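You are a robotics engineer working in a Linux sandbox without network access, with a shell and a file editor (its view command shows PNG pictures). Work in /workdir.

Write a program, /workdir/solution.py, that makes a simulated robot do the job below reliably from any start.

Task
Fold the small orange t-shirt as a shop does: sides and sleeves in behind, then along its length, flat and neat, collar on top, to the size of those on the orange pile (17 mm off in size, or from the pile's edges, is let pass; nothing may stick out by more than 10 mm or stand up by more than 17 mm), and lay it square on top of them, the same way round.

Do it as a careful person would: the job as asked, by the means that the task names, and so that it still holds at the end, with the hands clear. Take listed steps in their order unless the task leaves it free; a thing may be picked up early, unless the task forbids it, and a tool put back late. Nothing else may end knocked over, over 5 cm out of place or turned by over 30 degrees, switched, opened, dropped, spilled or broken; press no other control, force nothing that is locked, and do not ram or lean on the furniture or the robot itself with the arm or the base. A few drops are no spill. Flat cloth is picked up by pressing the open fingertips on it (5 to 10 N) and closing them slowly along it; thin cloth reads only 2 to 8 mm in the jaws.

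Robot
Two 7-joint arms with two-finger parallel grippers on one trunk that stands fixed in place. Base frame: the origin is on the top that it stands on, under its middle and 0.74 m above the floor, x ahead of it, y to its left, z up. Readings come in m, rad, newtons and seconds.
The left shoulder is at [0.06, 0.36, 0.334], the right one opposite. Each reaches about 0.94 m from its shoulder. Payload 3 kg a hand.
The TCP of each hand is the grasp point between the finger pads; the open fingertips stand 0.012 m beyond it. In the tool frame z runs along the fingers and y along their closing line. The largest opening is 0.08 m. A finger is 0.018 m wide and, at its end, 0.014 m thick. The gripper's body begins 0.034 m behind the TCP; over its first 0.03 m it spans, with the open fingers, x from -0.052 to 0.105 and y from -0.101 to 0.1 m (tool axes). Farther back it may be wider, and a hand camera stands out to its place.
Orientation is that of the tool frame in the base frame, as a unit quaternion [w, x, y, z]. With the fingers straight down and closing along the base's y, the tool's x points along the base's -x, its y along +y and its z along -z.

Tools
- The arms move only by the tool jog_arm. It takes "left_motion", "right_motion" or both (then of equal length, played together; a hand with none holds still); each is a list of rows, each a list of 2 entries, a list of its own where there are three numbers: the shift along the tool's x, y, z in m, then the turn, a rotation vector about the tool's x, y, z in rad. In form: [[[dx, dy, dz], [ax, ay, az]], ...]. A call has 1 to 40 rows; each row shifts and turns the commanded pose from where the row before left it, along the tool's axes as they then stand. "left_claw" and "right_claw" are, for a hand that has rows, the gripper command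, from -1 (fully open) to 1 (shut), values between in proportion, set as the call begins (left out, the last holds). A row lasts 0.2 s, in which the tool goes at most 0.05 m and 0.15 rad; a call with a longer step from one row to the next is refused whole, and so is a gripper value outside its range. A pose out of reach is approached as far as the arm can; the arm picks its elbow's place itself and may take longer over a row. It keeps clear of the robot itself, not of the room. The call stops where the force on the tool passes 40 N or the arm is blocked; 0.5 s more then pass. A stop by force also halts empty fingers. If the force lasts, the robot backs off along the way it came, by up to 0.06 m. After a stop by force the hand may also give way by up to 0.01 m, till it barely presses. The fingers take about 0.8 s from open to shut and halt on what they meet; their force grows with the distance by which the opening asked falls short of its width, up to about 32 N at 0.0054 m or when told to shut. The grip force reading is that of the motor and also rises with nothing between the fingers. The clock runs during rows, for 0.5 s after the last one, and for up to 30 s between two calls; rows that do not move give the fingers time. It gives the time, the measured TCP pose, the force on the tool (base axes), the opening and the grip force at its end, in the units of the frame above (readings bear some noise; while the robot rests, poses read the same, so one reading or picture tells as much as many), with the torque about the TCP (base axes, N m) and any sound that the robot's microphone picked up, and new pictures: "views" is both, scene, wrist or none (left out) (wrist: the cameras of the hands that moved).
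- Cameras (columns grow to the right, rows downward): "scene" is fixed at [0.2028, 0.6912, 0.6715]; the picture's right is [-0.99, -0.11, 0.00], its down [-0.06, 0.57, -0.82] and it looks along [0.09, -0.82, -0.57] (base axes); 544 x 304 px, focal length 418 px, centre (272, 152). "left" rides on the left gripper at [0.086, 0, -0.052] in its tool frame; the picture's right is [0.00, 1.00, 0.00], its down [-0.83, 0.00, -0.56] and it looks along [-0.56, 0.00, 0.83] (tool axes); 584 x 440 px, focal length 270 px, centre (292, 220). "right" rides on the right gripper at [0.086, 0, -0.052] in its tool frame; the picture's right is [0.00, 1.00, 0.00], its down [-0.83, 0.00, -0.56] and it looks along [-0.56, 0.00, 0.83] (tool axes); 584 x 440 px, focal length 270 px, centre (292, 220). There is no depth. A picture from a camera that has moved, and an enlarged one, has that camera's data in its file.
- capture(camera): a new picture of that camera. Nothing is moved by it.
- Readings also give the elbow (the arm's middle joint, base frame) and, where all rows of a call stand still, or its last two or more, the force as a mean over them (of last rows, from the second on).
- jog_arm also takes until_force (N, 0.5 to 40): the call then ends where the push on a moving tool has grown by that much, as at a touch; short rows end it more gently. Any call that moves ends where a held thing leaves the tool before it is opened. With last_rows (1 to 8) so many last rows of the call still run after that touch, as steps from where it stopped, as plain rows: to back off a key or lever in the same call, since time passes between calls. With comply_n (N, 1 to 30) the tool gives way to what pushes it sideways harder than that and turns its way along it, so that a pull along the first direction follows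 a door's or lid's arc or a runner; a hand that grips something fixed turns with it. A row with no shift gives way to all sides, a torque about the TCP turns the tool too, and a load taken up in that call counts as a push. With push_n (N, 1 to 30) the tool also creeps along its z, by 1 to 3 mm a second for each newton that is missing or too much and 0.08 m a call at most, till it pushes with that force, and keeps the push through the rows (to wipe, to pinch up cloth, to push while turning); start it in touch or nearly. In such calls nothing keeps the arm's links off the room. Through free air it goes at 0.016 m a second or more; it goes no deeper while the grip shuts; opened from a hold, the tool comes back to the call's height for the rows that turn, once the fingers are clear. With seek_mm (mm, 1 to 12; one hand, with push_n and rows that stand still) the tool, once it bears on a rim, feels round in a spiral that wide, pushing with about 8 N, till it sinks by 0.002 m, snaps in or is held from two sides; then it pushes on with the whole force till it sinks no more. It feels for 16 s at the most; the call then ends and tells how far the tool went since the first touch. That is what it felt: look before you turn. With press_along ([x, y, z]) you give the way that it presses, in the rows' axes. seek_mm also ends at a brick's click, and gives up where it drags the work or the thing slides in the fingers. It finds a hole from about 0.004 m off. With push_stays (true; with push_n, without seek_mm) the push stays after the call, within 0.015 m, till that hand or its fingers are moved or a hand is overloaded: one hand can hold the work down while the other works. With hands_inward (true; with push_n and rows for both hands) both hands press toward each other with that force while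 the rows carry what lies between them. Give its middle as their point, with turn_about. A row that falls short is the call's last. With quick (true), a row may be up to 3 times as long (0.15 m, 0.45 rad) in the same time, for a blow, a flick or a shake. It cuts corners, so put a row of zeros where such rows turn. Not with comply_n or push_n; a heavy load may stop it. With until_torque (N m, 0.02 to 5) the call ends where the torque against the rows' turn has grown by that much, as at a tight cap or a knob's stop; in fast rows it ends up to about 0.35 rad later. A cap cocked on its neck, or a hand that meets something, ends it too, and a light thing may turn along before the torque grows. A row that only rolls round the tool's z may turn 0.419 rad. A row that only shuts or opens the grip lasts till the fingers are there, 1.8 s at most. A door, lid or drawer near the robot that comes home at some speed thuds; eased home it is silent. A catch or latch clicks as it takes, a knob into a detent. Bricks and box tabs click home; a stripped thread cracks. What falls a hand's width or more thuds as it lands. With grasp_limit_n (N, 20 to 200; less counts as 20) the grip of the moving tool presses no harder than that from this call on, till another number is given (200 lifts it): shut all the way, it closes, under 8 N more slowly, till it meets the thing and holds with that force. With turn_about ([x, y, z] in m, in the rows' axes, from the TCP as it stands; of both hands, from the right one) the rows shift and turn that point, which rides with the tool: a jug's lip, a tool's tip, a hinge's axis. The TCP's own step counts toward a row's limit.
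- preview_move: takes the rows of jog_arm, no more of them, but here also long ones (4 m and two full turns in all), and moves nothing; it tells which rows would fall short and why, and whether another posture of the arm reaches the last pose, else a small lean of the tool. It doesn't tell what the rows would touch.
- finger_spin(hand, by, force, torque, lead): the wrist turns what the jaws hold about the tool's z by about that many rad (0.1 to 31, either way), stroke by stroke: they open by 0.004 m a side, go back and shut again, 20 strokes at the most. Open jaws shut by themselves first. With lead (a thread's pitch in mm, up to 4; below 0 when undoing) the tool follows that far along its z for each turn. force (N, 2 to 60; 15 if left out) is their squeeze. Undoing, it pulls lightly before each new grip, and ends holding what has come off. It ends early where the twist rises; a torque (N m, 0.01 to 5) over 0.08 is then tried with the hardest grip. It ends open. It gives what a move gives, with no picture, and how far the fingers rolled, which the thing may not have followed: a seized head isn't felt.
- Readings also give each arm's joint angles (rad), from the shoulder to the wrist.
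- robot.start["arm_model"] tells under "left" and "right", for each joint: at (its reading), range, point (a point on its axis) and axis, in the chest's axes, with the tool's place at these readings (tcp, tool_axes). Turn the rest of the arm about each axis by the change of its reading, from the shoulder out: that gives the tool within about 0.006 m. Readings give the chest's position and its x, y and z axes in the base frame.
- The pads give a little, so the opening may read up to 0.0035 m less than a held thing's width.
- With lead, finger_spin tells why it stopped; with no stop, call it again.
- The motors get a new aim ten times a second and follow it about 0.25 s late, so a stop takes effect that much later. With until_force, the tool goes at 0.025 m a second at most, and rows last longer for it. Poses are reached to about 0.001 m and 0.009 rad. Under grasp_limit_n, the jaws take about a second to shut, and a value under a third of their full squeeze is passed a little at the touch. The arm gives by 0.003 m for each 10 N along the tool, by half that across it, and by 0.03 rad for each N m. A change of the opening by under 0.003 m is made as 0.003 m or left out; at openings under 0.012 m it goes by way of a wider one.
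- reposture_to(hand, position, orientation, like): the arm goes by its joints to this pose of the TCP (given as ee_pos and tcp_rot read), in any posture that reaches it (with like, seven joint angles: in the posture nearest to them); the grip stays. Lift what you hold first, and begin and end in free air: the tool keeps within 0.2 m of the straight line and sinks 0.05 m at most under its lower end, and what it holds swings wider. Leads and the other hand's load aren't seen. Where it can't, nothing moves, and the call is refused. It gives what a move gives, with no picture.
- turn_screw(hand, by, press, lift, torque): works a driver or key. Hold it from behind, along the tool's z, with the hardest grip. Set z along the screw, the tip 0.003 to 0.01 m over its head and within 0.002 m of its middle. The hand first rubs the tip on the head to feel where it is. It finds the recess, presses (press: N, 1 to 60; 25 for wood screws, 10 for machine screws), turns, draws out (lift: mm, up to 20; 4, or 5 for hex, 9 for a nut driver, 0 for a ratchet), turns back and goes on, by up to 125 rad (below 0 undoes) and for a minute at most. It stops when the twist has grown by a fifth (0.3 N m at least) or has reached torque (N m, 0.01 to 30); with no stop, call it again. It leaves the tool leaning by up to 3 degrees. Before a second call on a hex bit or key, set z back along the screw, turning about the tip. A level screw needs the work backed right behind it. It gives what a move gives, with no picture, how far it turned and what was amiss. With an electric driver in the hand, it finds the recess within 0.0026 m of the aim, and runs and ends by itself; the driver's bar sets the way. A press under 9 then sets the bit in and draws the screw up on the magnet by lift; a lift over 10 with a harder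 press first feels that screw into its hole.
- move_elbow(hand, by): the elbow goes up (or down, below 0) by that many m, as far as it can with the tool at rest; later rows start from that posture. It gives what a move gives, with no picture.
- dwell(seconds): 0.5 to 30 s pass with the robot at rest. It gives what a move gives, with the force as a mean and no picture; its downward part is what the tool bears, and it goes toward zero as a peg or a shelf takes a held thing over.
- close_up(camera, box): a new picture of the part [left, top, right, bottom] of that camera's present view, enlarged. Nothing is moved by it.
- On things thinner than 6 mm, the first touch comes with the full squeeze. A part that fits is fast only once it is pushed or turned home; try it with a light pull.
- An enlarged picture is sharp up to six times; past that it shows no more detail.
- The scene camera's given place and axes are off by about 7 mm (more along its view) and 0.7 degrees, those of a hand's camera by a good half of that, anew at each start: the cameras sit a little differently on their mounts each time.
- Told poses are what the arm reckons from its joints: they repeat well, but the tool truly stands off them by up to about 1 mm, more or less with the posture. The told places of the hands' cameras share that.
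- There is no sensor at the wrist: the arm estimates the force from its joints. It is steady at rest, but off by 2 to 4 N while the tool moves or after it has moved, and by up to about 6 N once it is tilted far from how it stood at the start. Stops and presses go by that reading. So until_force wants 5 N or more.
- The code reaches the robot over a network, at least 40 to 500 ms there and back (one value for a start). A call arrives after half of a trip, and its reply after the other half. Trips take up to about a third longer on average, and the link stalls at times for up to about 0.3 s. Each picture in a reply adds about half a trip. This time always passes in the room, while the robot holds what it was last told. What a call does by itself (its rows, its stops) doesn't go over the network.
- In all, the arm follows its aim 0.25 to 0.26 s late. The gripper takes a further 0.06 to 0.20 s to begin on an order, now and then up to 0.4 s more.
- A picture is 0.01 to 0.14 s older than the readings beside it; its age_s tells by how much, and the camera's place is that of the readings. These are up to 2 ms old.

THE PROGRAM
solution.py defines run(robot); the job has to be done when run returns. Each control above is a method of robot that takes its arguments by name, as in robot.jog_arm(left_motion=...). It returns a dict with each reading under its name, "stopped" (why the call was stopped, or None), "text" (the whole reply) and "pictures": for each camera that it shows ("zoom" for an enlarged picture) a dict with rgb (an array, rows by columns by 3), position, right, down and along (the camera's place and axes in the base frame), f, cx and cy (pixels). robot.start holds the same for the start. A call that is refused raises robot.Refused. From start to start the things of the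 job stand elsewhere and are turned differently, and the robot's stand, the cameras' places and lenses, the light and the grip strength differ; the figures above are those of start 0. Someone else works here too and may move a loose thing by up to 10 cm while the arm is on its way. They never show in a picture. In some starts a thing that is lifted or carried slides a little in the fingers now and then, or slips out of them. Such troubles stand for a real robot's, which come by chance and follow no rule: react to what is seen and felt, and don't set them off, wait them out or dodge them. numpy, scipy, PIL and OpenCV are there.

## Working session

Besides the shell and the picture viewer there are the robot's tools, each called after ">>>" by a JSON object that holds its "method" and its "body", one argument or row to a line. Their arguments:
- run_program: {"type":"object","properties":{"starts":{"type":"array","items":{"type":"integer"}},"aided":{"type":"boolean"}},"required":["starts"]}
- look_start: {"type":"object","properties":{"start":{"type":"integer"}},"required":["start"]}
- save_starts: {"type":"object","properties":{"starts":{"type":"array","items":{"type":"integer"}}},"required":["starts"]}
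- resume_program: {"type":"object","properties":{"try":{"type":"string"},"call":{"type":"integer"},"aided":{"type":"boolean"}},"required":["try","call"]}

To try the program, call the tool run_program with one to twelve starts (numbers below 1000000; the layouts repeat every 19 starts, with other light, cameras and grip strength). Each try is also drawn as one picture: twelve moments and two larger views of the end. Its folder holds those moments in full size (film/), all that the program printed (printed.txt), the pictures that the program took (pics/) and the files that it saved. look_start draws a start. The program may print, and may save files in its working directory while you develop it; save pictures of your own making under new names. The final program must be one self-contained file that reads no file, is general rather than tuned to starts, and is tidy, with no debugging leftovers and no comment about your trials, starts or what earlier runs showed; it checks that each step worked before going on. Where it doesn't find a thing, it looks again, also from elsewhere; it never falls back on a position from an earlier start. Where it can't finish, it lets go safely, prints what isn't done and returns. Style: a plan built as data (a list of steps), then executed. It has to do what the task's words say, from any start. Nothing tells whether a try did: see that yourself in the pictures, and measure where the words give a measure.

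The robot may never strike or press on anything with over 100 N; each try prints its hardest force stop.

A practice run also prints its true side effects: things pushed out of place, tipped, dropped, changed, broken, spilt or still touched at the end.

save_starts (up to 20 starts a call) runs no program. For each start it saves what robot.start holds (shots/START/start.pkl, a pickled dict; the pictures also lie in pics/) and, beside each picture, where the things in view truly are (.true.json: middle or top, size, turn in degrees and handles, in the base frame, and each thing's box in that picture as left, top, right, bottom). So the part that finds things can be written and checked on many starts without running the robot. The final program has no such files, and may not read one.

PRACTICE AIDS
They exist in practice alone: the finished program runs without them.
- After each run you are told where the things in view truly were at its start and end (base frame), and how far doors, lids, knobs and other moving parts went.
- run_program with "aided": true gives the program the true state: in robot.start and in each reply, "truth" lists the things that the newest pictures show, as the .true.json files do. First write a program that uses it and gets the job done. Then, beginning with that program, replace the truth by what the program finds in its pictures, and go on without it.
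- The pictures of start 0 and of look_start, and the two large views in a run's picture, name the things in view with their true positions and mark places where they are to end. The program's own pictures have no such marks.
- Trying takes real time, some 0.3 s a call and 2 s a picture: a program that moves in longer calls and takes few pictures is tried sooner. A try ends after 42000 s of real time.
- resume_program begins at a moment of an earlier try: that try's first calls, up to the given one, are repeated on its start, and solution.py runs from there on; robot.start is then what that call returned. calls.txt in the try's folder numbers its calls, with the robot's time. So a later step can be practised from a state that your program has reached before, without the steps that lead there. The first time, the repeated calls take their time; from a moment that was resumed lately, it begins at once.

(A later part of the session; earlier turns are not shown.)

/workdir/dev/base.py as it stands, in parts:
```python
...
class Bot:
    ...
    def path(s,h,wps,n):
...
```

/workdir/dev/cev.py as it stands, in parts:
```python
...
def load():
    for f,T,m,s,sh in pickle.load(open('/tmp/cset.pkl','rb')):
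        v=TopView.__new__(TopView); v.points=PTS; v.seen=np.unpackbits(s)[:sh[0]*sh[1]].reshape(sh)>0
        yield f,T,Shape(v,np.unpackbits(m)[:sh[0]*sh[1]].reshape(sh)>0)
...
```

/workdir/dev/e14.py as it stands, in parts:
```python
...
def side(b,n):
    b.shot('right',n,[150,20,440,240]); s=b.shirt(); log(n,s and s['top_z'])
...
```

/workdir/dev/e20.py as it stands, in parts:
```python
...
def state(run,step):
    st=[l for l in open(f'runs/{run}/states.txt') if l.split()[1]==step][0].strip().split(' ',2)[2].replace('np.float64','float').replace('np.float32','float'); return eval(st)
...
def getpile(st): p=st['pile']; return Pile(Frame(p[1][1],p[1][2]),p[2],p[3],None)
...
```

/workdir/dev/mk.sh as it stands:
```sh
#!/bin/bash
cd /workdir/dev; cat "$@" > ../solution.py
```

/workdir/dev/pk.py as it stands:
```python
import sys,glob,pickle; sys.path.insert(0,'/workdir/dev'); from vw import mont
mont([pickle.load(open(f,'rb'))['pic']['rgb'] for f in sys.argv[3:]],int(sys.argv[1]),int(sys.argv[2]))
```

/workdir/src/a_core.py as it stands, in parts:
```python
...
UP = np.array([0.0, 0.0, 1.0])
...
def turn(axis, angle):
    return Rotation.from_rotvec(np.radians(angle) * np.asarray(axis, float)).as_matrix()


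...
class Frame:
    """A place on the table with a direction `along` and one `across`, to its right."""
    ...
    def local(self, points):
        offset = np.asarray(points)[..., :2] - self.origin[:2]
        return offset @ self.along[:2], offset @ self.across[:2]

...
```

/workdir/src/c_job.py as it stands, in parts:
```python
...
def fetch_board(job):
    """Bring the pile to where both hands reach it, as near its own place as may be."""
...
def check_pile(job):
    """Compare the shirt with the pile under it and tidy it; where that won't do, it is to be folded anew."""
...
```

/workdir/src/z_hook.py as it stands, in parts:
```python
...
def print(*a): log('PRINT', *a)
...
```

```bash
cd /workdir; python3 - <<'EOF'
import glob,re,numpy as np
rows=[]
for d in sorted(glob.glob('runs/05[1-8]_*')+glob.glob('runs/062_*')+glob.glob('runs/04[4-9]_*')):
    try: L=open(d+'/log.txt').read().split('\n')
    except: continue
    step=None; C=None; P=None; n=0
    for l in L:
        if l.startswith('STEP'):
            step=l.split()[1]
            if step=='lay_folded' and P is not None and C is not None:
                w=float(re.findall(r"0\.00\d+",l)[0]); x,y,yaw,z=P; a=np.radians(yaw+180); al=np.array([np.cos(a),np.sin(a)]); ac=np.array([al[1],-al[0]])
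                c=min(C[:2],key=lambda c:np.hypot(c[0]-x,c[1]-y)); o=np.array([x,y])-c[:2]
                rows.append((w,d[5:],round(o@al,3),round(o@ac,3),c[2],z,n,round(x,2),round(y,2),T))
            P=None; n=0
        if step=='take_shoulder':
            if 'corners' in l: C=np.array([float(v) for v in re.findall(r'-?\d+\.\d*',l.split('corners')[1])]).reshape(-1,3)
            if '   pinch' in l:
                m=re.search(r"'l': \(array\(\[(.*?)\]\), (-?\d+), 'z(.*?)'",l)
                if m: v=[float(t) for t in m[1].split(',')]; P=(v[0],v[1],int(m[2]),float(m[3]))
            if '   touch' in l and "('l'" in l: n+=1; T=re.search(r"\('l', array\(\[.*?\]\), (.*?\])",l)[1]
for r in sorted(rows): print(*r)
EOF
```

```text
0.002 049_start56 0.022 -0.009 0.002 0.0169 1 0.4 -0.34 0.002, [3.2, 1.1, 4.8]
0.002 057_start106 0.02 -0.001 0.002 0.017 1 0.5 -0.31 0.002, [-0.9, 1.0, 6.3]
0.0021 049_start53 0.041 -0.042 0.002 0.017 1 0.44 -0.29 0.0021, [-0.4, 1.2, 5.0]
0.0021 051_start85 0.02 0.005 0.002 0.0185 1 0.49 -0.32 0.0021, [-2.6, 1.8, 5.7]
0.0021 057_start105 0.021 0.01 0.003 0.0166 1 0.49 -0.28 0.0021, [-0.9, 0.9, 6.0]
0.0021 058_start100 0.02 0.006 0.002 0.0154 1 0.51 -0.31 0.0021, [0.2, -0.7, 5.9]
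0.0022 049_start50 0.021 0.004 0.002 0.016 1 0.46 -0.29 0.0022, [0.2, 0.0, 5.2]
0.0022 049_start56 0.016 -0.001 0.002 0.0172 1 0.47 -0.3 0.0022, [3.8, -0.6, 4.5]
0.0022 049_start56 0.023 -0.025 0.002 0.0158 1 0.41 -0.34 0.0022, [2.6, -1.2, 6.9]
0.0022 049_start56 0.026 -0.021 0.002 0.0176 1 0.41 -0.33 0.0022, [2.8, -1.4, 6.1]
0.0022 051_start80 0.02 -0.0 0.002 0.0167 1 0.5 -0.31 0.0022, [1.0, -0.6, 5.4]
0.0022 051_start90 0.02 0.01 0.002 0.0162 1 0.48 -0.28 0.0022, [-1.8, 0.1, 6.1]
0.0022 051_start91 0.029 0.001 0.002 0.0166 1 0.49 -0.26 0.0022, [-1.0, -0.1, 5.9]
0.0022 057_start104 0.015 0.011 0.011 0.0148 1 0.48 -0.32 0.0022, [0.3, 1.4, 5.2]
0.0022 057_start95 0.026 -0.034 0.002 0.0146 1 0.43 -0.3 0.0022, [-1.7, -1.2, 5.8]
0.0022 058_start104 0.021 -0.001 0.002 0.0147 1 0.5 -0.31 0.0022, [-1.0, -0.9, 6.6]
0.0023 049_start40 0.017 -0.013 0.002 0.0146 1 0.49 -0.3 0.0023, [-2.6, 0.2, 6.0]
0.0023 049_start56 0.02 -0.011 0.002 0.0169 1 0.43 -0.31 0.0023, [3.3, -0.4, 4.4]
0.0023 051_start84 0.021 -0.0 0.002 0.0157 1 0.49 -0.31 0.0023, [-1.3, -0.4, 5.8]
0.0023 057_start100 0.018 0.008 0.002 0.0164 1 0.5 -0.32 0.0023, [0.7, 0.4, 6.1]
0.0023 057_start95 0.033 -0.046 0.002 0.0148 1 0.43 -0.31 0.0023, [-0.3, -1.3, 6.2]
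0.0023 058_start107 0.003 -0.024 0.002 0.0151 1 0.5 -0.24 0.0023, [-0.1, -0.8, 6.1]
0.0023 058_start113 0.012 -0.024 0.002 0.0159 1 0.45 -0.3 0.0023, [-0.3, 0.0, 6.7]
0.0024 049_start49 0.023 -0.001 0.002 0.0168 1 0.48 -0.31 0.0024, [0.1, 2.4, 5.9]
0.0024 049_start50 0.029 -0.025 0.002 0.0169 1 0.43 -0.28 0.0024, [0.3, 1.4, 5.7]
0.0024 051_start94 0.02 -0.011 0.002 0.0147 1 0.45 -0.3 0.0024, [0.2, 1.0, 4.4]
0.0024 057_start102 0.024 -0.001 0.002 0.0162 1 0.5 -0.27 0.0024, [-0.8, -1.0, 6.3]
0.0024 057_start105 0.017 0.001 0.002 0.0166 1 0.45 -0.35 0.0024, [-1.4, 2.0, 5.8]
0.0024 057_start95 0.007 -0.025 0.002 0.0156 1 0.5 -0.25 0.0024, [0.3, -1.6, 6.1]
0.0024 057_start96 0.015 -0.006 0.002 0.0153 1 0.51 -0.27 0.0024, [-0.1, 1.3, 5.7]
0.0024 057_start99 -0.003 -0.031 0.002 0.0154 1 0.52 -0.27 0.0024, [-2.1, -0.8, 6.2]
0.0024 057_start99 0.031 -0.033 0.002 0.0149 1 0.43 -0.33 0.0024, [-2.1, 0.8, 6.1]
0.0024 058_start112 0.018 0.003 0.002 0.0151 1 0.5 -0.32 0.0024, [1.4, 0.0, 4.5]
0.0024 058_start99 0.017 0.005 0.002 0.0149 1 0.51 -0.31 0.0024, [0.5, -1.3, 5.6]
0.0024 062_start136 0.022 0.005 0.002 0.015 1 0.48 -0.32 0.0024, [-0.8, -2.8, 4.9]
0.0025 049_start50 0.026 -0.035 0.002 0.0145 1 0.44 -0.29 0.0025, [0.1, 0.6, 6.0]
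0.0025 049_start53 0.002 -0.02 0.002 0.0158 1 0.51 -0.23 0.0025, [0.7, -1.4, 5.6]
0.0025 049_start53 0.029 -0.032 0.002 0.0152 1 0.44 -0.29 0.0025, [0.0, 0.6, 5.9]
0.0025 051_start79 0.016 -0.004 0.002 0.0164 1 0.47 -0.32 0.0025, [-1.7, 1.8, 5.9]
0.0025 057_start97 0.021 -0.0 0.002 0.015 1 0.47 -0.33 0.0025, [1.8, 4.4, 6.1]
0.0025 062_start129 0.014 0.003 0.002 0.0151 1 0.47 -0.27 0.0025, [-1.0, 0.9, 5.1]
0.0025 062_start129 0.015 0.012 0.01 0.0174 1 0.48 -0.25 0.0025, [-2.9, 1.2, 7.4]
0.0025 062_start132 0.008 -0.014 0.002 0.0148 1 0.47 -0.3 0.0025, [-1.4, -0.1, 5.6]
0.0025 062_start138 0.017 0.007 0.002 0.0167 1 0.49 -0.32 0.0025, [-0.2, 1.0, 5.3]
0.0025 062_start142 0.018 -0.012 0.002 0.0149 1 0.47 -0.32 0.0025, [0.9, 0.4, 5.7]
0.0026 062_start128 0.014 -0.003 0.002 0.0152 1 0.51 -0.27 0.0026, [-3.7, 1.4, 6.1]
0.0027 049_start52 0.019 0.001 0.002 0.0147 1 0.51 -0.28 0.0027, [0.0, 1.1, 6.2]
0.0027 062_start142 0.018 0.01 0.002 0.0148 1 0.49 -0.32 0.0027, [-2.7, 1.3, 5.8]
0.0028 049_start50 -0.015 0.033 0.014 0.0149 1 0.49 -0.22 0.0028, [1.1, 0.7, 6.1]
0.0028 051_start92 0.019 0.013 0.005 0.0149 1 0.5 -0.31 0.0028, [-1.0, 1.5, 6.3]
0.0029 049_start56 0.019 -0.006 0.002 0.0173 1 0.43 -0.32 0.0029, [3.9, 0.2, 6.5]
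0.0029 051_start86 0.02 0.01 0.005 0.0149 1 0.49 -0.33 0.0029, [-0.2, -1.0, 5.8]
0.0029 057_start103 0.009 -0.01 0.002 0.0148 1 0.48 -0.29 0.0029, [0.1, 2.2, 5.8]
0.0029 058_start95 0.014 -0.007 0.002 0.0147 1 0.5 -0.26 0.0029, [-0.1, -1.3, 5.5]
0.0029 062_start126 0.021 0.002 0.002 0.0161 1 0.51 -0.26 0.0029, [2.9, -0.2, 5.4]
0.0029 062_start131 0.012 -0.012 0.002 0.0149 1 0.5 -0.28 0.0029, [-1.0, -1.3, 5.6]
0.0029 062_start135 0.017 0.011 0.007 0.0154 1 0.47 -0.32 0.0029, [-1.0, 1.0, 6.4]
0.003 049_start38 0.016 -0.001 0.002 0.0163 1 0.51 -0.25 0.003, [-0.3, 2.5, 5.9]
0.003 051_start78 0.026 0.011 0.003 0.0155 1 0.5 -0.31 0.003, [0.2, -0.4, 5.9]
0.003 058_start102 0.019 -0.0 0.002 0.015 1 0.5 -0.27 0.003, [-2.4, 0.7, 5.7]
0.003 062_start142 0.022 -0.004 0.002 0.017 1 0.48 -0.31 0.003, [0.7, 2.1, 5.9]
0.0031 057_start99 0.03 -0.045 0.002 0.0148 1 0.44 -0.33 0.0031, [-1.5, -0.6, 7.3]
0.0031 062_start127 0.015 -0.01 0.002 0.0145 1 0.51 -0.3 0.0031, [-0.1, 1.0, 5.6]
0.0032 049_start41 0.021 0.01 0.003 0.0147 1 0.49 -0.32 0.0032, [-0.7, 0.4, 4.6]
0.0032 049_start45 0.016 0.009 0.002 0.0145 1 0.49 -0.28 0.0032, [-1.4, 1.3, 6.2]
0.0032 058_start109 0.015 -0.012 0.002 0.017 1 0.51 -0.2 0.0032, [0.5, -2.0, 6.2]
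0.0033 049_start39 0.011 -0.02 0.002 0.015 1 0.5 -0.23 0.0033, [0.5, -0.5, 5.0]
0.0034 049_start41 0.019 0.002 0.002 0.0149 1 0.45 -0.33 0.0034, [-2.0, -0.2, 6.2]
0.0034 049_start50 0.017 -0.005 0.002 0.0146 1 0.44 -0.3 0.0034, [0.3, 1.6, 5.2]
0.0037 057_start98 0.009 0.013 0.008 0.0144 1 0.51 -0.28 0.0037, [-0.1, 0.4, 5.0]
0.0038 057_start101 0.02 0.007 0.002 0.0154 1 0.53 -0.27 0.0038, [0.5, 1.5, 5.1]
0.0038 057_start105 0.003 -0.011 0.002 0.0167 1 0.53 -0.25 0.0038, [-1.4, 1.1, 5.6]
0.0038 062_start133 0.018 -0.014 0.002 0.0163 1 0.49 -0.25 0.0038, [-0.3, 1.3, 5.9]
0.004 049_start43 0.018 -0.002 0.005 0.0143 1 0.49 -0.32 0.004, [-2.5, 0.3, 5.9]
0.0041 051_start87 0.005 0.015 0.002 0.0144 1 0.51 -0.24 0.0041, [-0.5, -0.9, 6.2]
0.0042 058_start110 -0.002 -0.016 0.002 0.0156 1 0.52 -0.21 0.0042, [-2.7, 0.4, 5.8]
0.0043 058_start108 0.016 0.012 0.009 0.0146 1 0.54 -0.28 0.0043, [-0.4, 1.4, 6.5]
0.0043 062_start129 0.008 -0.003 0.002 0.0165 1 0.54 -0.19 0.0043, [-0.6, 2.7, 5.9]
0.0046 058_start111 0.019 -0.002 0.002 0.0168 1 0.51 -0.25 0.0046, [-0.7, -0.3, 5.7]
0.0046 062_start130 0.009 0.014 0.002 0.0164 1 0.46 -0.29 0.0046, [-1.0, 0.6, 5.4]
0.0048 049_start39 -0.032 -0.005 0.019 0.0182 1 0.43 -0.23 0.0048, [-1.2, 0.8, 5.6]
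0.0051 049_start39 -0.021 -0.003 0.013 0.0168 1 0.43 -0.23 0.0051, [-0.6, -1.4, 6.9]
```

```bash
cd /workdir; python3 - <<'EOF'
import sys; sys.path.insert(0,'/workdir/dev'); from e20 import *
first=True
for d in sorted(glob.glob('runs/062_*')):
    f=sorted(glob.glob(d+'/*side.pkl'))
    f=f[-1] if f else sorted(glob.glob(d+'/*check_pile.pkl'))[-1]
    t=pickle.load(open(f,'rb'))['truth']; t=t['things'] if isinstance(t,dict) else t
    if first: print(*t,sep='\n'); first=False
    s=[x for x in t if x['name'].startswith('small')][0]; p=[x for x in t if x['name'].startswith('folded')]
    if not p: print(d,'no pile'); continue
    p=max(p,key=lambda x:x['top_z']); k=[k for k in p if 'turn' in k or 'yaw' in k][0]; m=[k for k in p if k in('middle','position','centre','center','pos')][0]
    F=Frame(np.array(p[m]),p[k]+90)
    print(d[5:],'top',s['top_z'],'neck',np.array(F.local(np.array(s['neck']))),'corners',np.array(F.local(np.array(s['own_corners']))).T.ravel(),'mid',np.array(F.local(np.array(s[m]))),s.get('size'))
EOF
python3 dev/pk.py 4 420 runs/062_*/*side.pkl
```

```text
{'name': 'small orange t-shirt', 'centre': [0.5, 0.308, 0.06], 'corners': [[0.542, 0.187, 0.069], [0.617, 0.343, 0.052], [0.449, 0.429, 0.058], [0.377, 0.271, 0.061]], 'top_z': 0.077, 'own_corners': [[0.404, 0.333, 0.053], [0.415, 0.391, 0.056], [0.466, 0.3, 0.057], [0.504, 0.368, 0.063]], 'lies_open': 0.27, 'neck': [0.403, 0.357, 0.055]}
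{'name': 'folded orange t-shirt', 'centre': [0.492, 0.315, 0.037], 'size': [0.189, 0.229, 0.021], 'yaw': 62.0, 'tilt': 0, 'foot_top_z': [0.027, 0.048]}
{'name': 'folded orange t-shirt', 'centre': [0.477, 0.314, 0.016], 'size': [0.189, 0.229, 0.021], 'yaw': 59.0, 'tilt': 0, 'foot_top_z': [0.004, 0.028]}
{'name': 'shirt board', 'centre': [0.485, 0.314, 0.003], 'size': [0.23, 0.28, 0.006], 'yaw': 60.0, 'tilt': 0, 'foot_top_z': [0.0, 0.006]}Traceback (most recent call last):
  File "<stdin>", line 10, in <module>
  File "<stdin>", line 10, in <lambda>
KeyError: 'top_z'
```

View /tmp/v.png

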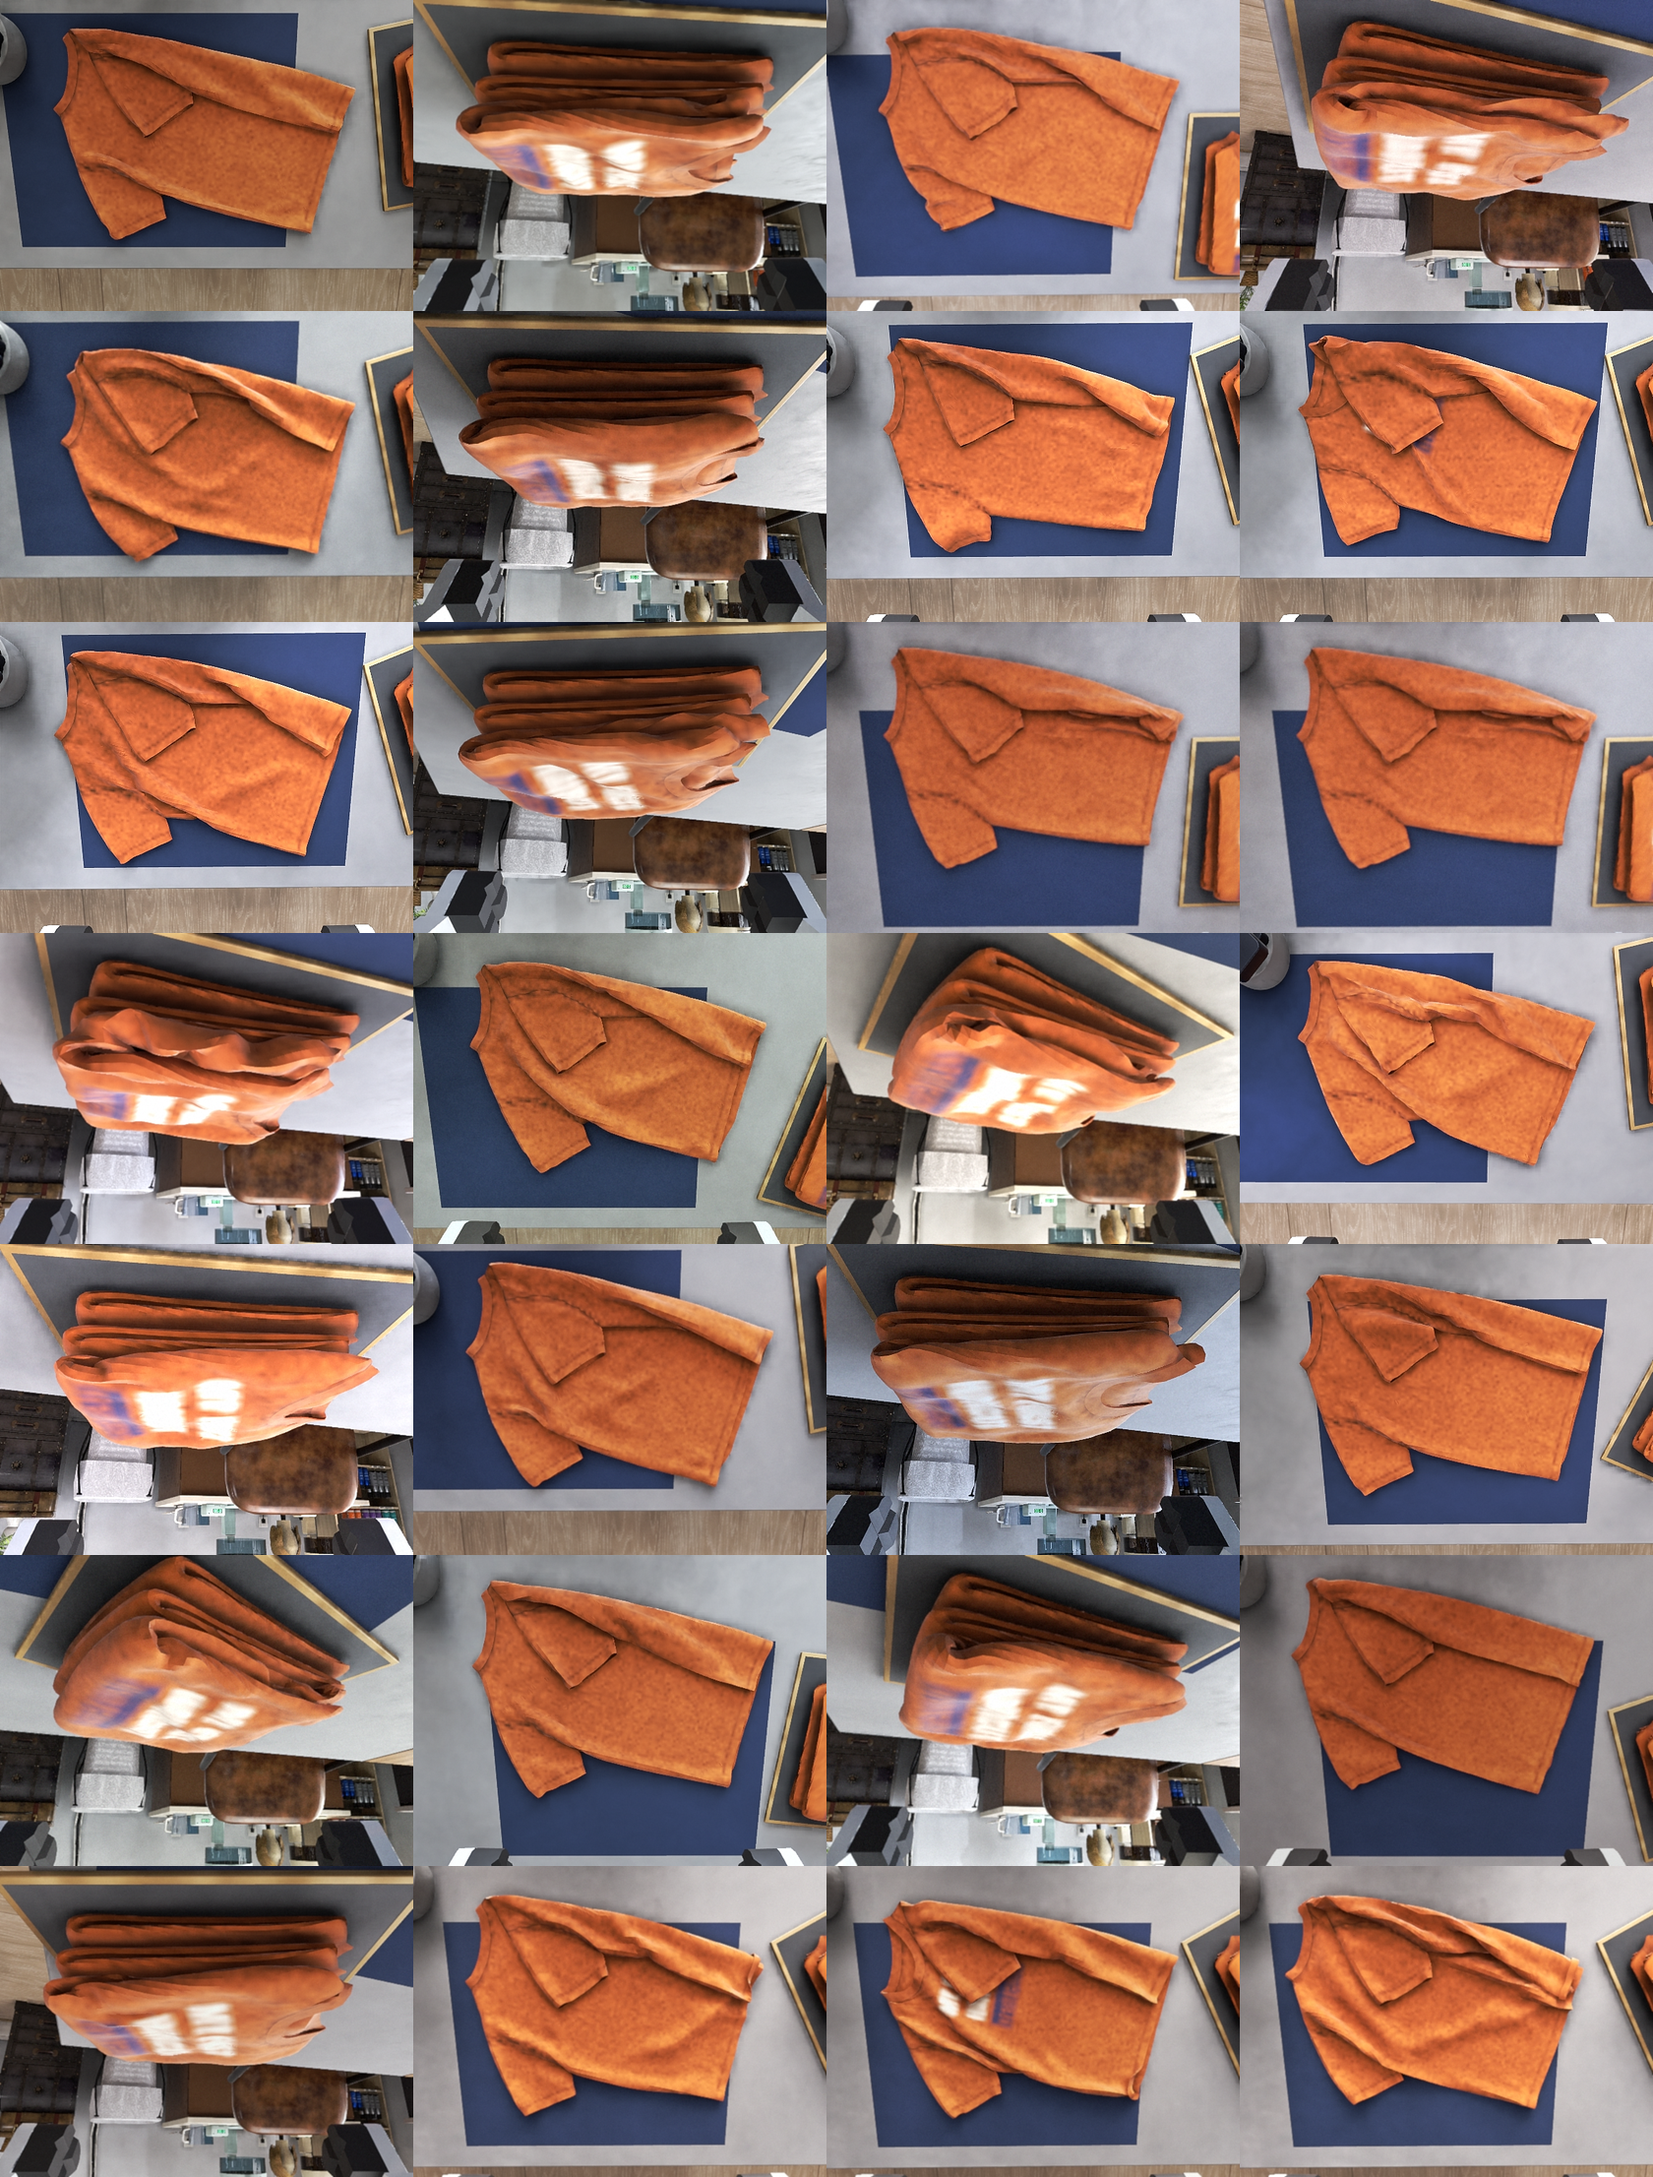

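```bash
cd /workdir; cat > dev/e31.py <<'EOF'
import sys; sys.path.insert(0,'/workdir/dev'); from e20 import *
np.set_printoptions(linewidth=200)
for d in sys.argv[1:]:
    fs=sorted(glob.glob(d+'/*check_pile.pkl'))
    if not fs: continue
    t=pickle.load(open(fs[-1],'rb'))['truth']; t=t['things'] if isinstance(t,dict) else t
    s=[x for x in t if x['name'].startswith('small')][0]; p=[x for x in t if x['name'].startswith('folded')]
    for f in sorted(glob.glob(d+'/[0-9][0-9]_side.pkl'))[-1:]+sorted(glob.glob(d+'/*fetch_board.pkl'))[-1:]:
        if any(x['centre'][2]>0.03 for x in p): break
        t=pickle.load(open(f,'rb'))['truth']; t=t['things'] if isinstance(t,dict) else t; p=[x for x in t if x['name'].startswith('folded')]
    p=max(p,key=lambda x:x['centre'][2]); F=Frame(np.array(p['centre']),p['yaw']+90); mm=lambda v:(1000*np.array(F.local(np.array(v))).T).round().astype(int).tolist()
    st=state(d[5:],'check_pile'); q=getpile(st); o=turn(UP,45)@q.frame.origin
    print(d[9:],'top',s['top_z'],'neck',mm(s['neck']),'hem',mm(s['own_corners'][:2]),'corners',mm(s['corners']),'| seen pile',mm(o),round(q.frame.angle+45-F.angle,1))
EOF
python3 dev/e31.py runs/062_*
```

```text
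start126 top 0.077 neck [98, -5] hem [[86, -25], [104, 31]] corners [[-104, -90], [-97, 83], [91, 80], [81, -93]] | seen pile [0, -2] 0.1
start127 top 0.079 neck [102, -11] hem [[101, -74], [91, 28]] corners [[-107, -85], [-95, 85], [86, 74], [102, -96]] | seen pile [-2, -2] -0.4
start128 top 0.079 neck [107, 7] hem [[68, -32], [75, 45]] corners [[-105, -86], [-101, 84], [111, 72], [90, -79]] | seen pile [-2, 0] 1.0
start129 top 0.083 neck [95, -11] hem [[99, -83], [72, 49]] corners [[-106, -82], [-106, 83], [81, 95], [100, -84]] | seen pile [-1, 0] 0.9
start130 top 0.082 neck [98, 22] hem [[73, -83], [105, 79]] corners [[-108, -82], [-100, 96], [101, 89], [72, -94]] | seen pile [-1, 0] -0.3
start131 top 0.079 neck [100, -11] hem [[76, -54], [82, 46]] corners [[-104, 81], [79, 101], [107, -68], [-109, -89]] | seen pile [-1, -1] -1.9
start132 top 0.083 neck [111, -20] hem [[95, -51], [65, 43]] corners [[-103, -87], [-103, 85], [96, 68], [99, -91]] | seen pile [-1, -1] 1.4
start133 top 0.079 neck [104, -18] hem [[114, -66], [70, 62]] corners [[-97, -85], [-108, 93], [103, 71], [115, -79]] | seen pile [0, 2] -0.6
start135 top 0.077 neck [99, 0] hem [[92, -55], [96, 31]] corners [[-99, 81], [100, 89], [73, -95], [-110, -79]] | seen pile [-2, 1] 1.6
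start136 top 0.079 neck [99, -17] hem [[98, -11], [79, 43]] corners [[-106, 90], [87, 88], [107, -71], [-104, -84]] | seen pile [-4, -2] 0.6
start138 top 0.08 neck [102, -6] hem [[87, -18], [82, 41]] corners [[-104, -84], [-103, 83], [106, 71], [83, -91]] | seen pile [-1, 0] 0.4
start142 top 0.082 neck [105, -13] hem [[103, -80], [99, 78]] corners [[-104, -79], [-79, 90], [102, 102], [99, -87]] | seen pile [2, 1] 0.7
```

```bash
cd /workdir; grep -h END runs/062_*/log.txt | tr '\n' ' '; sed -n '/TAKE OFF/,$p' runs/062_start126/log.txt | cut -c1-170; python3 dev/pk.py 4 420 $(ls runs/062_start126/*.pkl | tail -12)
```

```text
END real 9038 END real 8560 END real 7977 END real 9642 END real 9411 END real 8168 END real 8234 END real 9180 END real 8764 END real 9026 END real 8592 END real 10035 TAKE OFF
   pinch {'r': (array([ 0.503, -0.083,  0.058]), 17, 'z0.0701')}
   touch 201 ('r', array([ 0.504, -0.084,  0.07 ]), 0.0084, [2.2, -0.4, 7.4]) gap 0.332
   snap lifted open 0.12 top 0.559 corners [[ 0.388 -0.189  0.53 ] [ 0.333 -0.196  0.467] [ 0.396 -0.204  0.487] [ 0.414 -0.154  0.46 ] [ 0.357 -0.173  0.529]]
STEP hang_up call 203 t=457 real 5125 ('r', 0.0081)
STEP measure_pile call 205 t=462 real 5282 ('r', 0.0081)
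   pic 29_measure_pile open 0.12 top 0.641 corners [[ 0.173 -0.268  0.613] [ 0.121 -0.275  0.549] [ 0.183 -0.285  0.569] [ 0.204 -0.237  0.542] [ 0.144 -0.252  0.611]]
STEP make_room call 207 t=464 real 5383 ('r', 0.0081)
   touch 210 ('l', array([ 0.421, -0.172,  0.015]), 0.0795, [1.5, -0.8, 0.6]) gap 0.292
   pic 30_make_room open 0.12 top 0.641 corners [[ 0.175 -0.268  0.612] [ 0.122 -0.276  0.548] [ 0.184 -0.284  0.569] [ 0.204 -0.236  0.541] [ 0.144 -0.252  0.61 ]]
STEP see_hanging call 215 t=486 real 6233 ('r', 0.0081)
   pic 31_see_hanging open 0.12 top 0.641 corners [[ 0.175 -0.268  0.612] [ 0.122 -0.276  0.548] [ 0.184 -0.284  0.569] [ 0.204 -0.236  0.541] [ 0.144 -0.252  0.61 ]]
   pic 32_see_hanging open 0.12 top 0.641 corners [[ 0.175 -0.268  0.612] [ 0.121 -0.275  0.548] [ 0.184 -0.284  0.569] [ 0.204 -0.237  0.541] [ 0.144 -0.252  0.61 ]]
PRINT Could not find its lowest corner: the shirt is not seen to hang from the hand.
   snap fail open 0.12 top 0.641 corners [[ 0.175 -0.268  0.612] [ 0.122 -0.276  0.548] [ 0.184 -0.284  0.569] [ 0.204 -0.236  0.541] [ 0.144 -0.252  0.61 ]]
STEP pick_up call 235 t=520 real 7271
   pic 34_pick_up open 0.17 top 0.077 corners [[ 0.136 -0.234  0.054] [ 0.073 -0.196  0.005] [ 0.145 -0.248  0.036] [ 0.173 -0.204  0.045] [ 0.12  -0.214  0.059]]
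   pic 35_pick_up open 0.17 top 0.077 corners [[ 0.136 -0.234  0.054] [ 0.073 -0.196  0.005] [ 0.145 -0.248  0.036] [ 0.173 -0.204  0.045] [ 0.12  -0.214  0.059]]
   pinch {'r': (array([ 0.087, -0.331,  0.   ]), -27, 'z0.0267')}
   touch 246 ('r', array([ 0.084, -0.337,  0.02 ]), 0.0, [2.9, -1.0, 6.4]) gap 0.680
PRINT Could not pick it up by a sleeve: the fingers did not get hold of the cloth.
STEP pick_up call 250 t=546 real 7820
   pic 36_pick_up open 0.18 top 0.071 corners [[ 0.125 -0.224  0.057] [ 0.077 -0.183  0.005] [ 0.141 -0.238  0.037] [ 0.174 -0.198  0.044] [ 0.111 -0.202  0.056]]
   pic 37_pick_up open 0.18 top 0.071 corners [[ 0.125 -0.224  0.057] [ 0.077 -0.183  0.005] [ 0.141 -0.238  0.037] [ 0.174 -0.198  0.044] [ 0.111 -0.202  0.056]]
   pinch {'r': (array([ 0.089, -0.326,  0.   ]), -27, 'z0.0293')}
   touch 261 ('r', array([ 0.087, -0.333,  0.026]), 0.0, [-0.7, 0.8, 2.8]) gap 0.675
PRINT Could not pick it up by a sleeve: the fingers did not get hold of the cloth.
STEP pick_up call 265 t=569 real 8283
   pic 38_pick_up open 0.18 top 0.067 corners [[ 0.116 -0.219  0.054] [ 0.078 -0.182  0.005] [ 0.136 -0.237  0.035] [ 0.172 -0.197  0.043] [ 0.102 -0.199  0.05 ]]
   pic 39_pick_up open 0.18 top 0.067 corners [[ 0.116 -0.219  0.054] [ 0.078 -0.182  0.005] [ 0.136 -0.237  0.035] [ 0.172 -0.197  0.043] [ 0.102 -0.199  0.05 ]]
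   pinch {'r': (array([ 0.089, -0.328,  0.   ]), -27, 'z0.0302')}
   touch 276 ('r', array([ 0.086, -0.335,  0.026]), 0.0, [1.2, 0.8, 2.6]) gap 0.677
PRINT Could not pick it up by a sleeve: the fingers did not get hold of the cloth.
   snap fail open 0.18 top 0.066 corners [[ 0.11  -0.218  0.052] [ 0.078 -0.182  0.005] [ 0.135 -0.235  0.033] [ 0.17  -0.197  0.042] [ 0.093 -0.202  0.047]]
STEP bring_into_reach call 290 t=605 real 8740
   pic 41_bring_into_reach open 0.18 top 0.066 corners [[ 0.11  -0.218  0.052] [ 0.078 -0.182  0.005] [ 0.135 -0.235  0.033] [ 0.17  -0.197  0.042] [ 0.093 -0.202  0.047]
   touch 295 ('r', array([ 0.165, -0.211,  0.027]), 0.08, [-0.5, 0.6, 6.1]) gap 0.541
STEP pick_up call 298 t=621 real 9038
STOPPED
END real 9038
```

View /tmp/v.png

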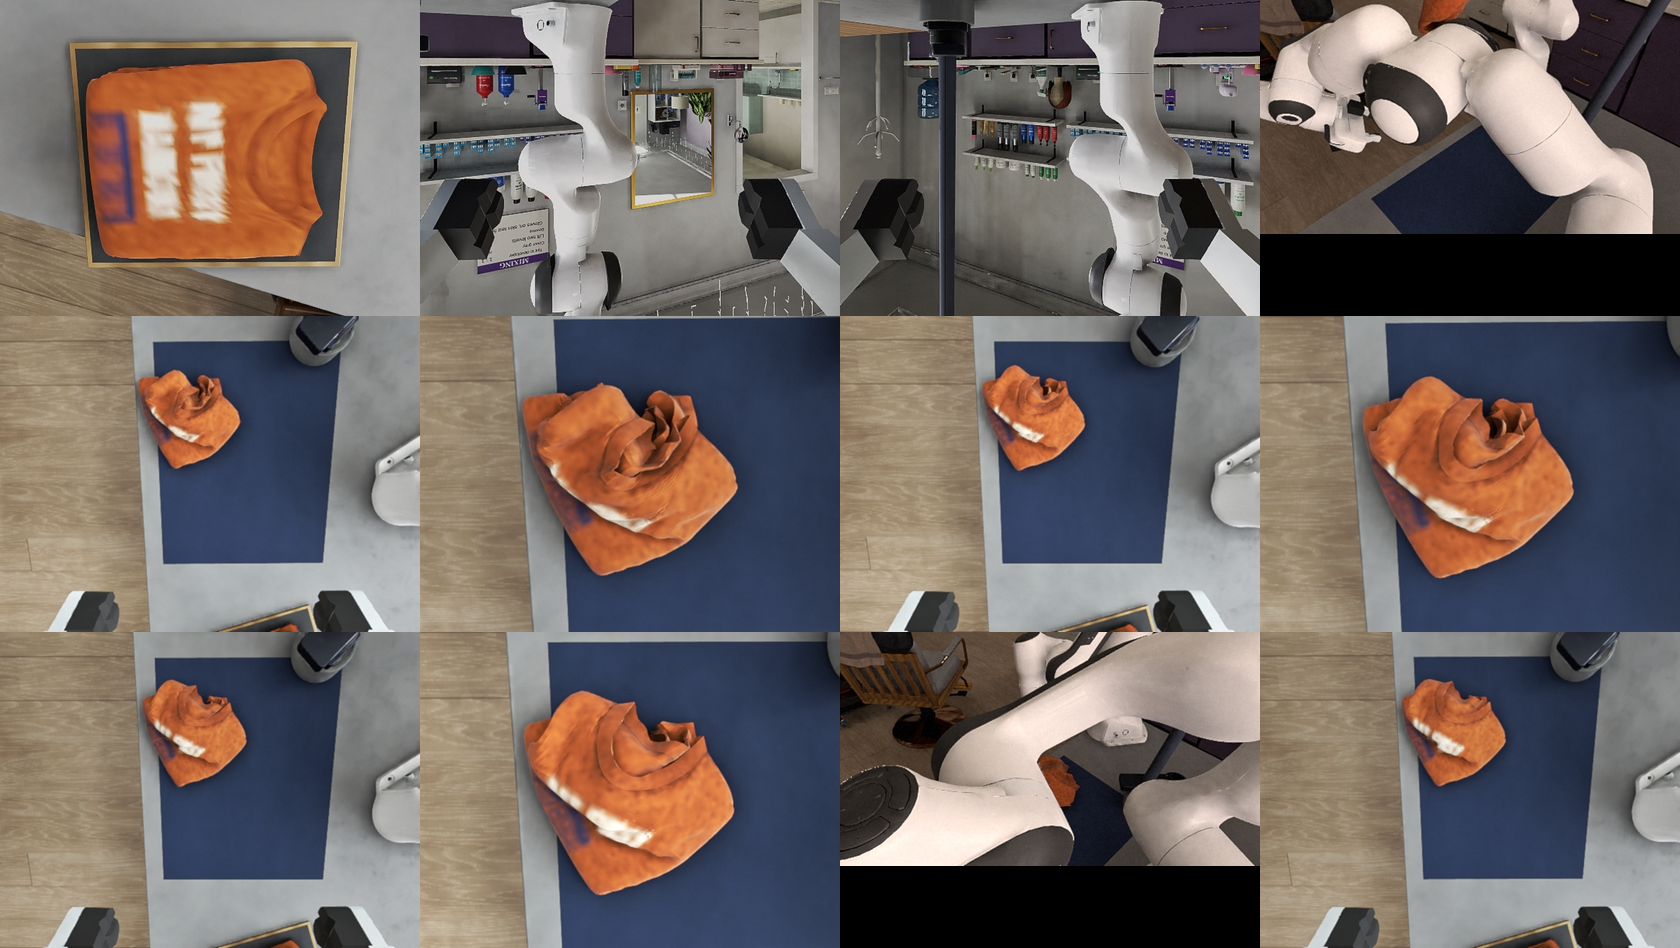

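```bash
cd /workdir && ls && wc -l src/*.py solution.py && cat src/mk.sh && cat /tmp/sub.py; nproc
```

```text
__pycache__
dev
log.txt
mont.py
pics
runs
shots
solution.py
src
start0
tr.py
   390 src/a_core.py
   289 src/b_vision.py
   760 src/c_job.py
     1 src/p.py
    13 src/t_b.py
    17 src/t_batch.py
    20 src/t_c.py
    10 src/t_d.py
    27 src/t_draw.py
    18 src/t_e.py
    12 src/t_fl.py
    18 src/t_fold.py
    19 src/t_hang.py
    34 src/t_hem.py
    21 src/t_late.py
    24 src/t_lay.py
    15 src/t_p.py
    23 src/t_probe.py
    32 src/t_reach.py
    31 src/t_shake.py
     3 src/t_stop.py
    87 src/x1.py
   110 src/x2.py
    98 src/z_hook.py
  1439 solution.py
  3511 total
#!/bin/bash
cd /workdir/src; cat a_core.py b_vision.py c_job.py "$@" > ../solution.py
def sub(f,old,new):
    p='/workdir/src/'+f; s=open(p).read(); assert s.count(old)==1,(old,s.count(old)); open(p,'w').write(s.replace(old,new))
c='c_job.py'
2
```

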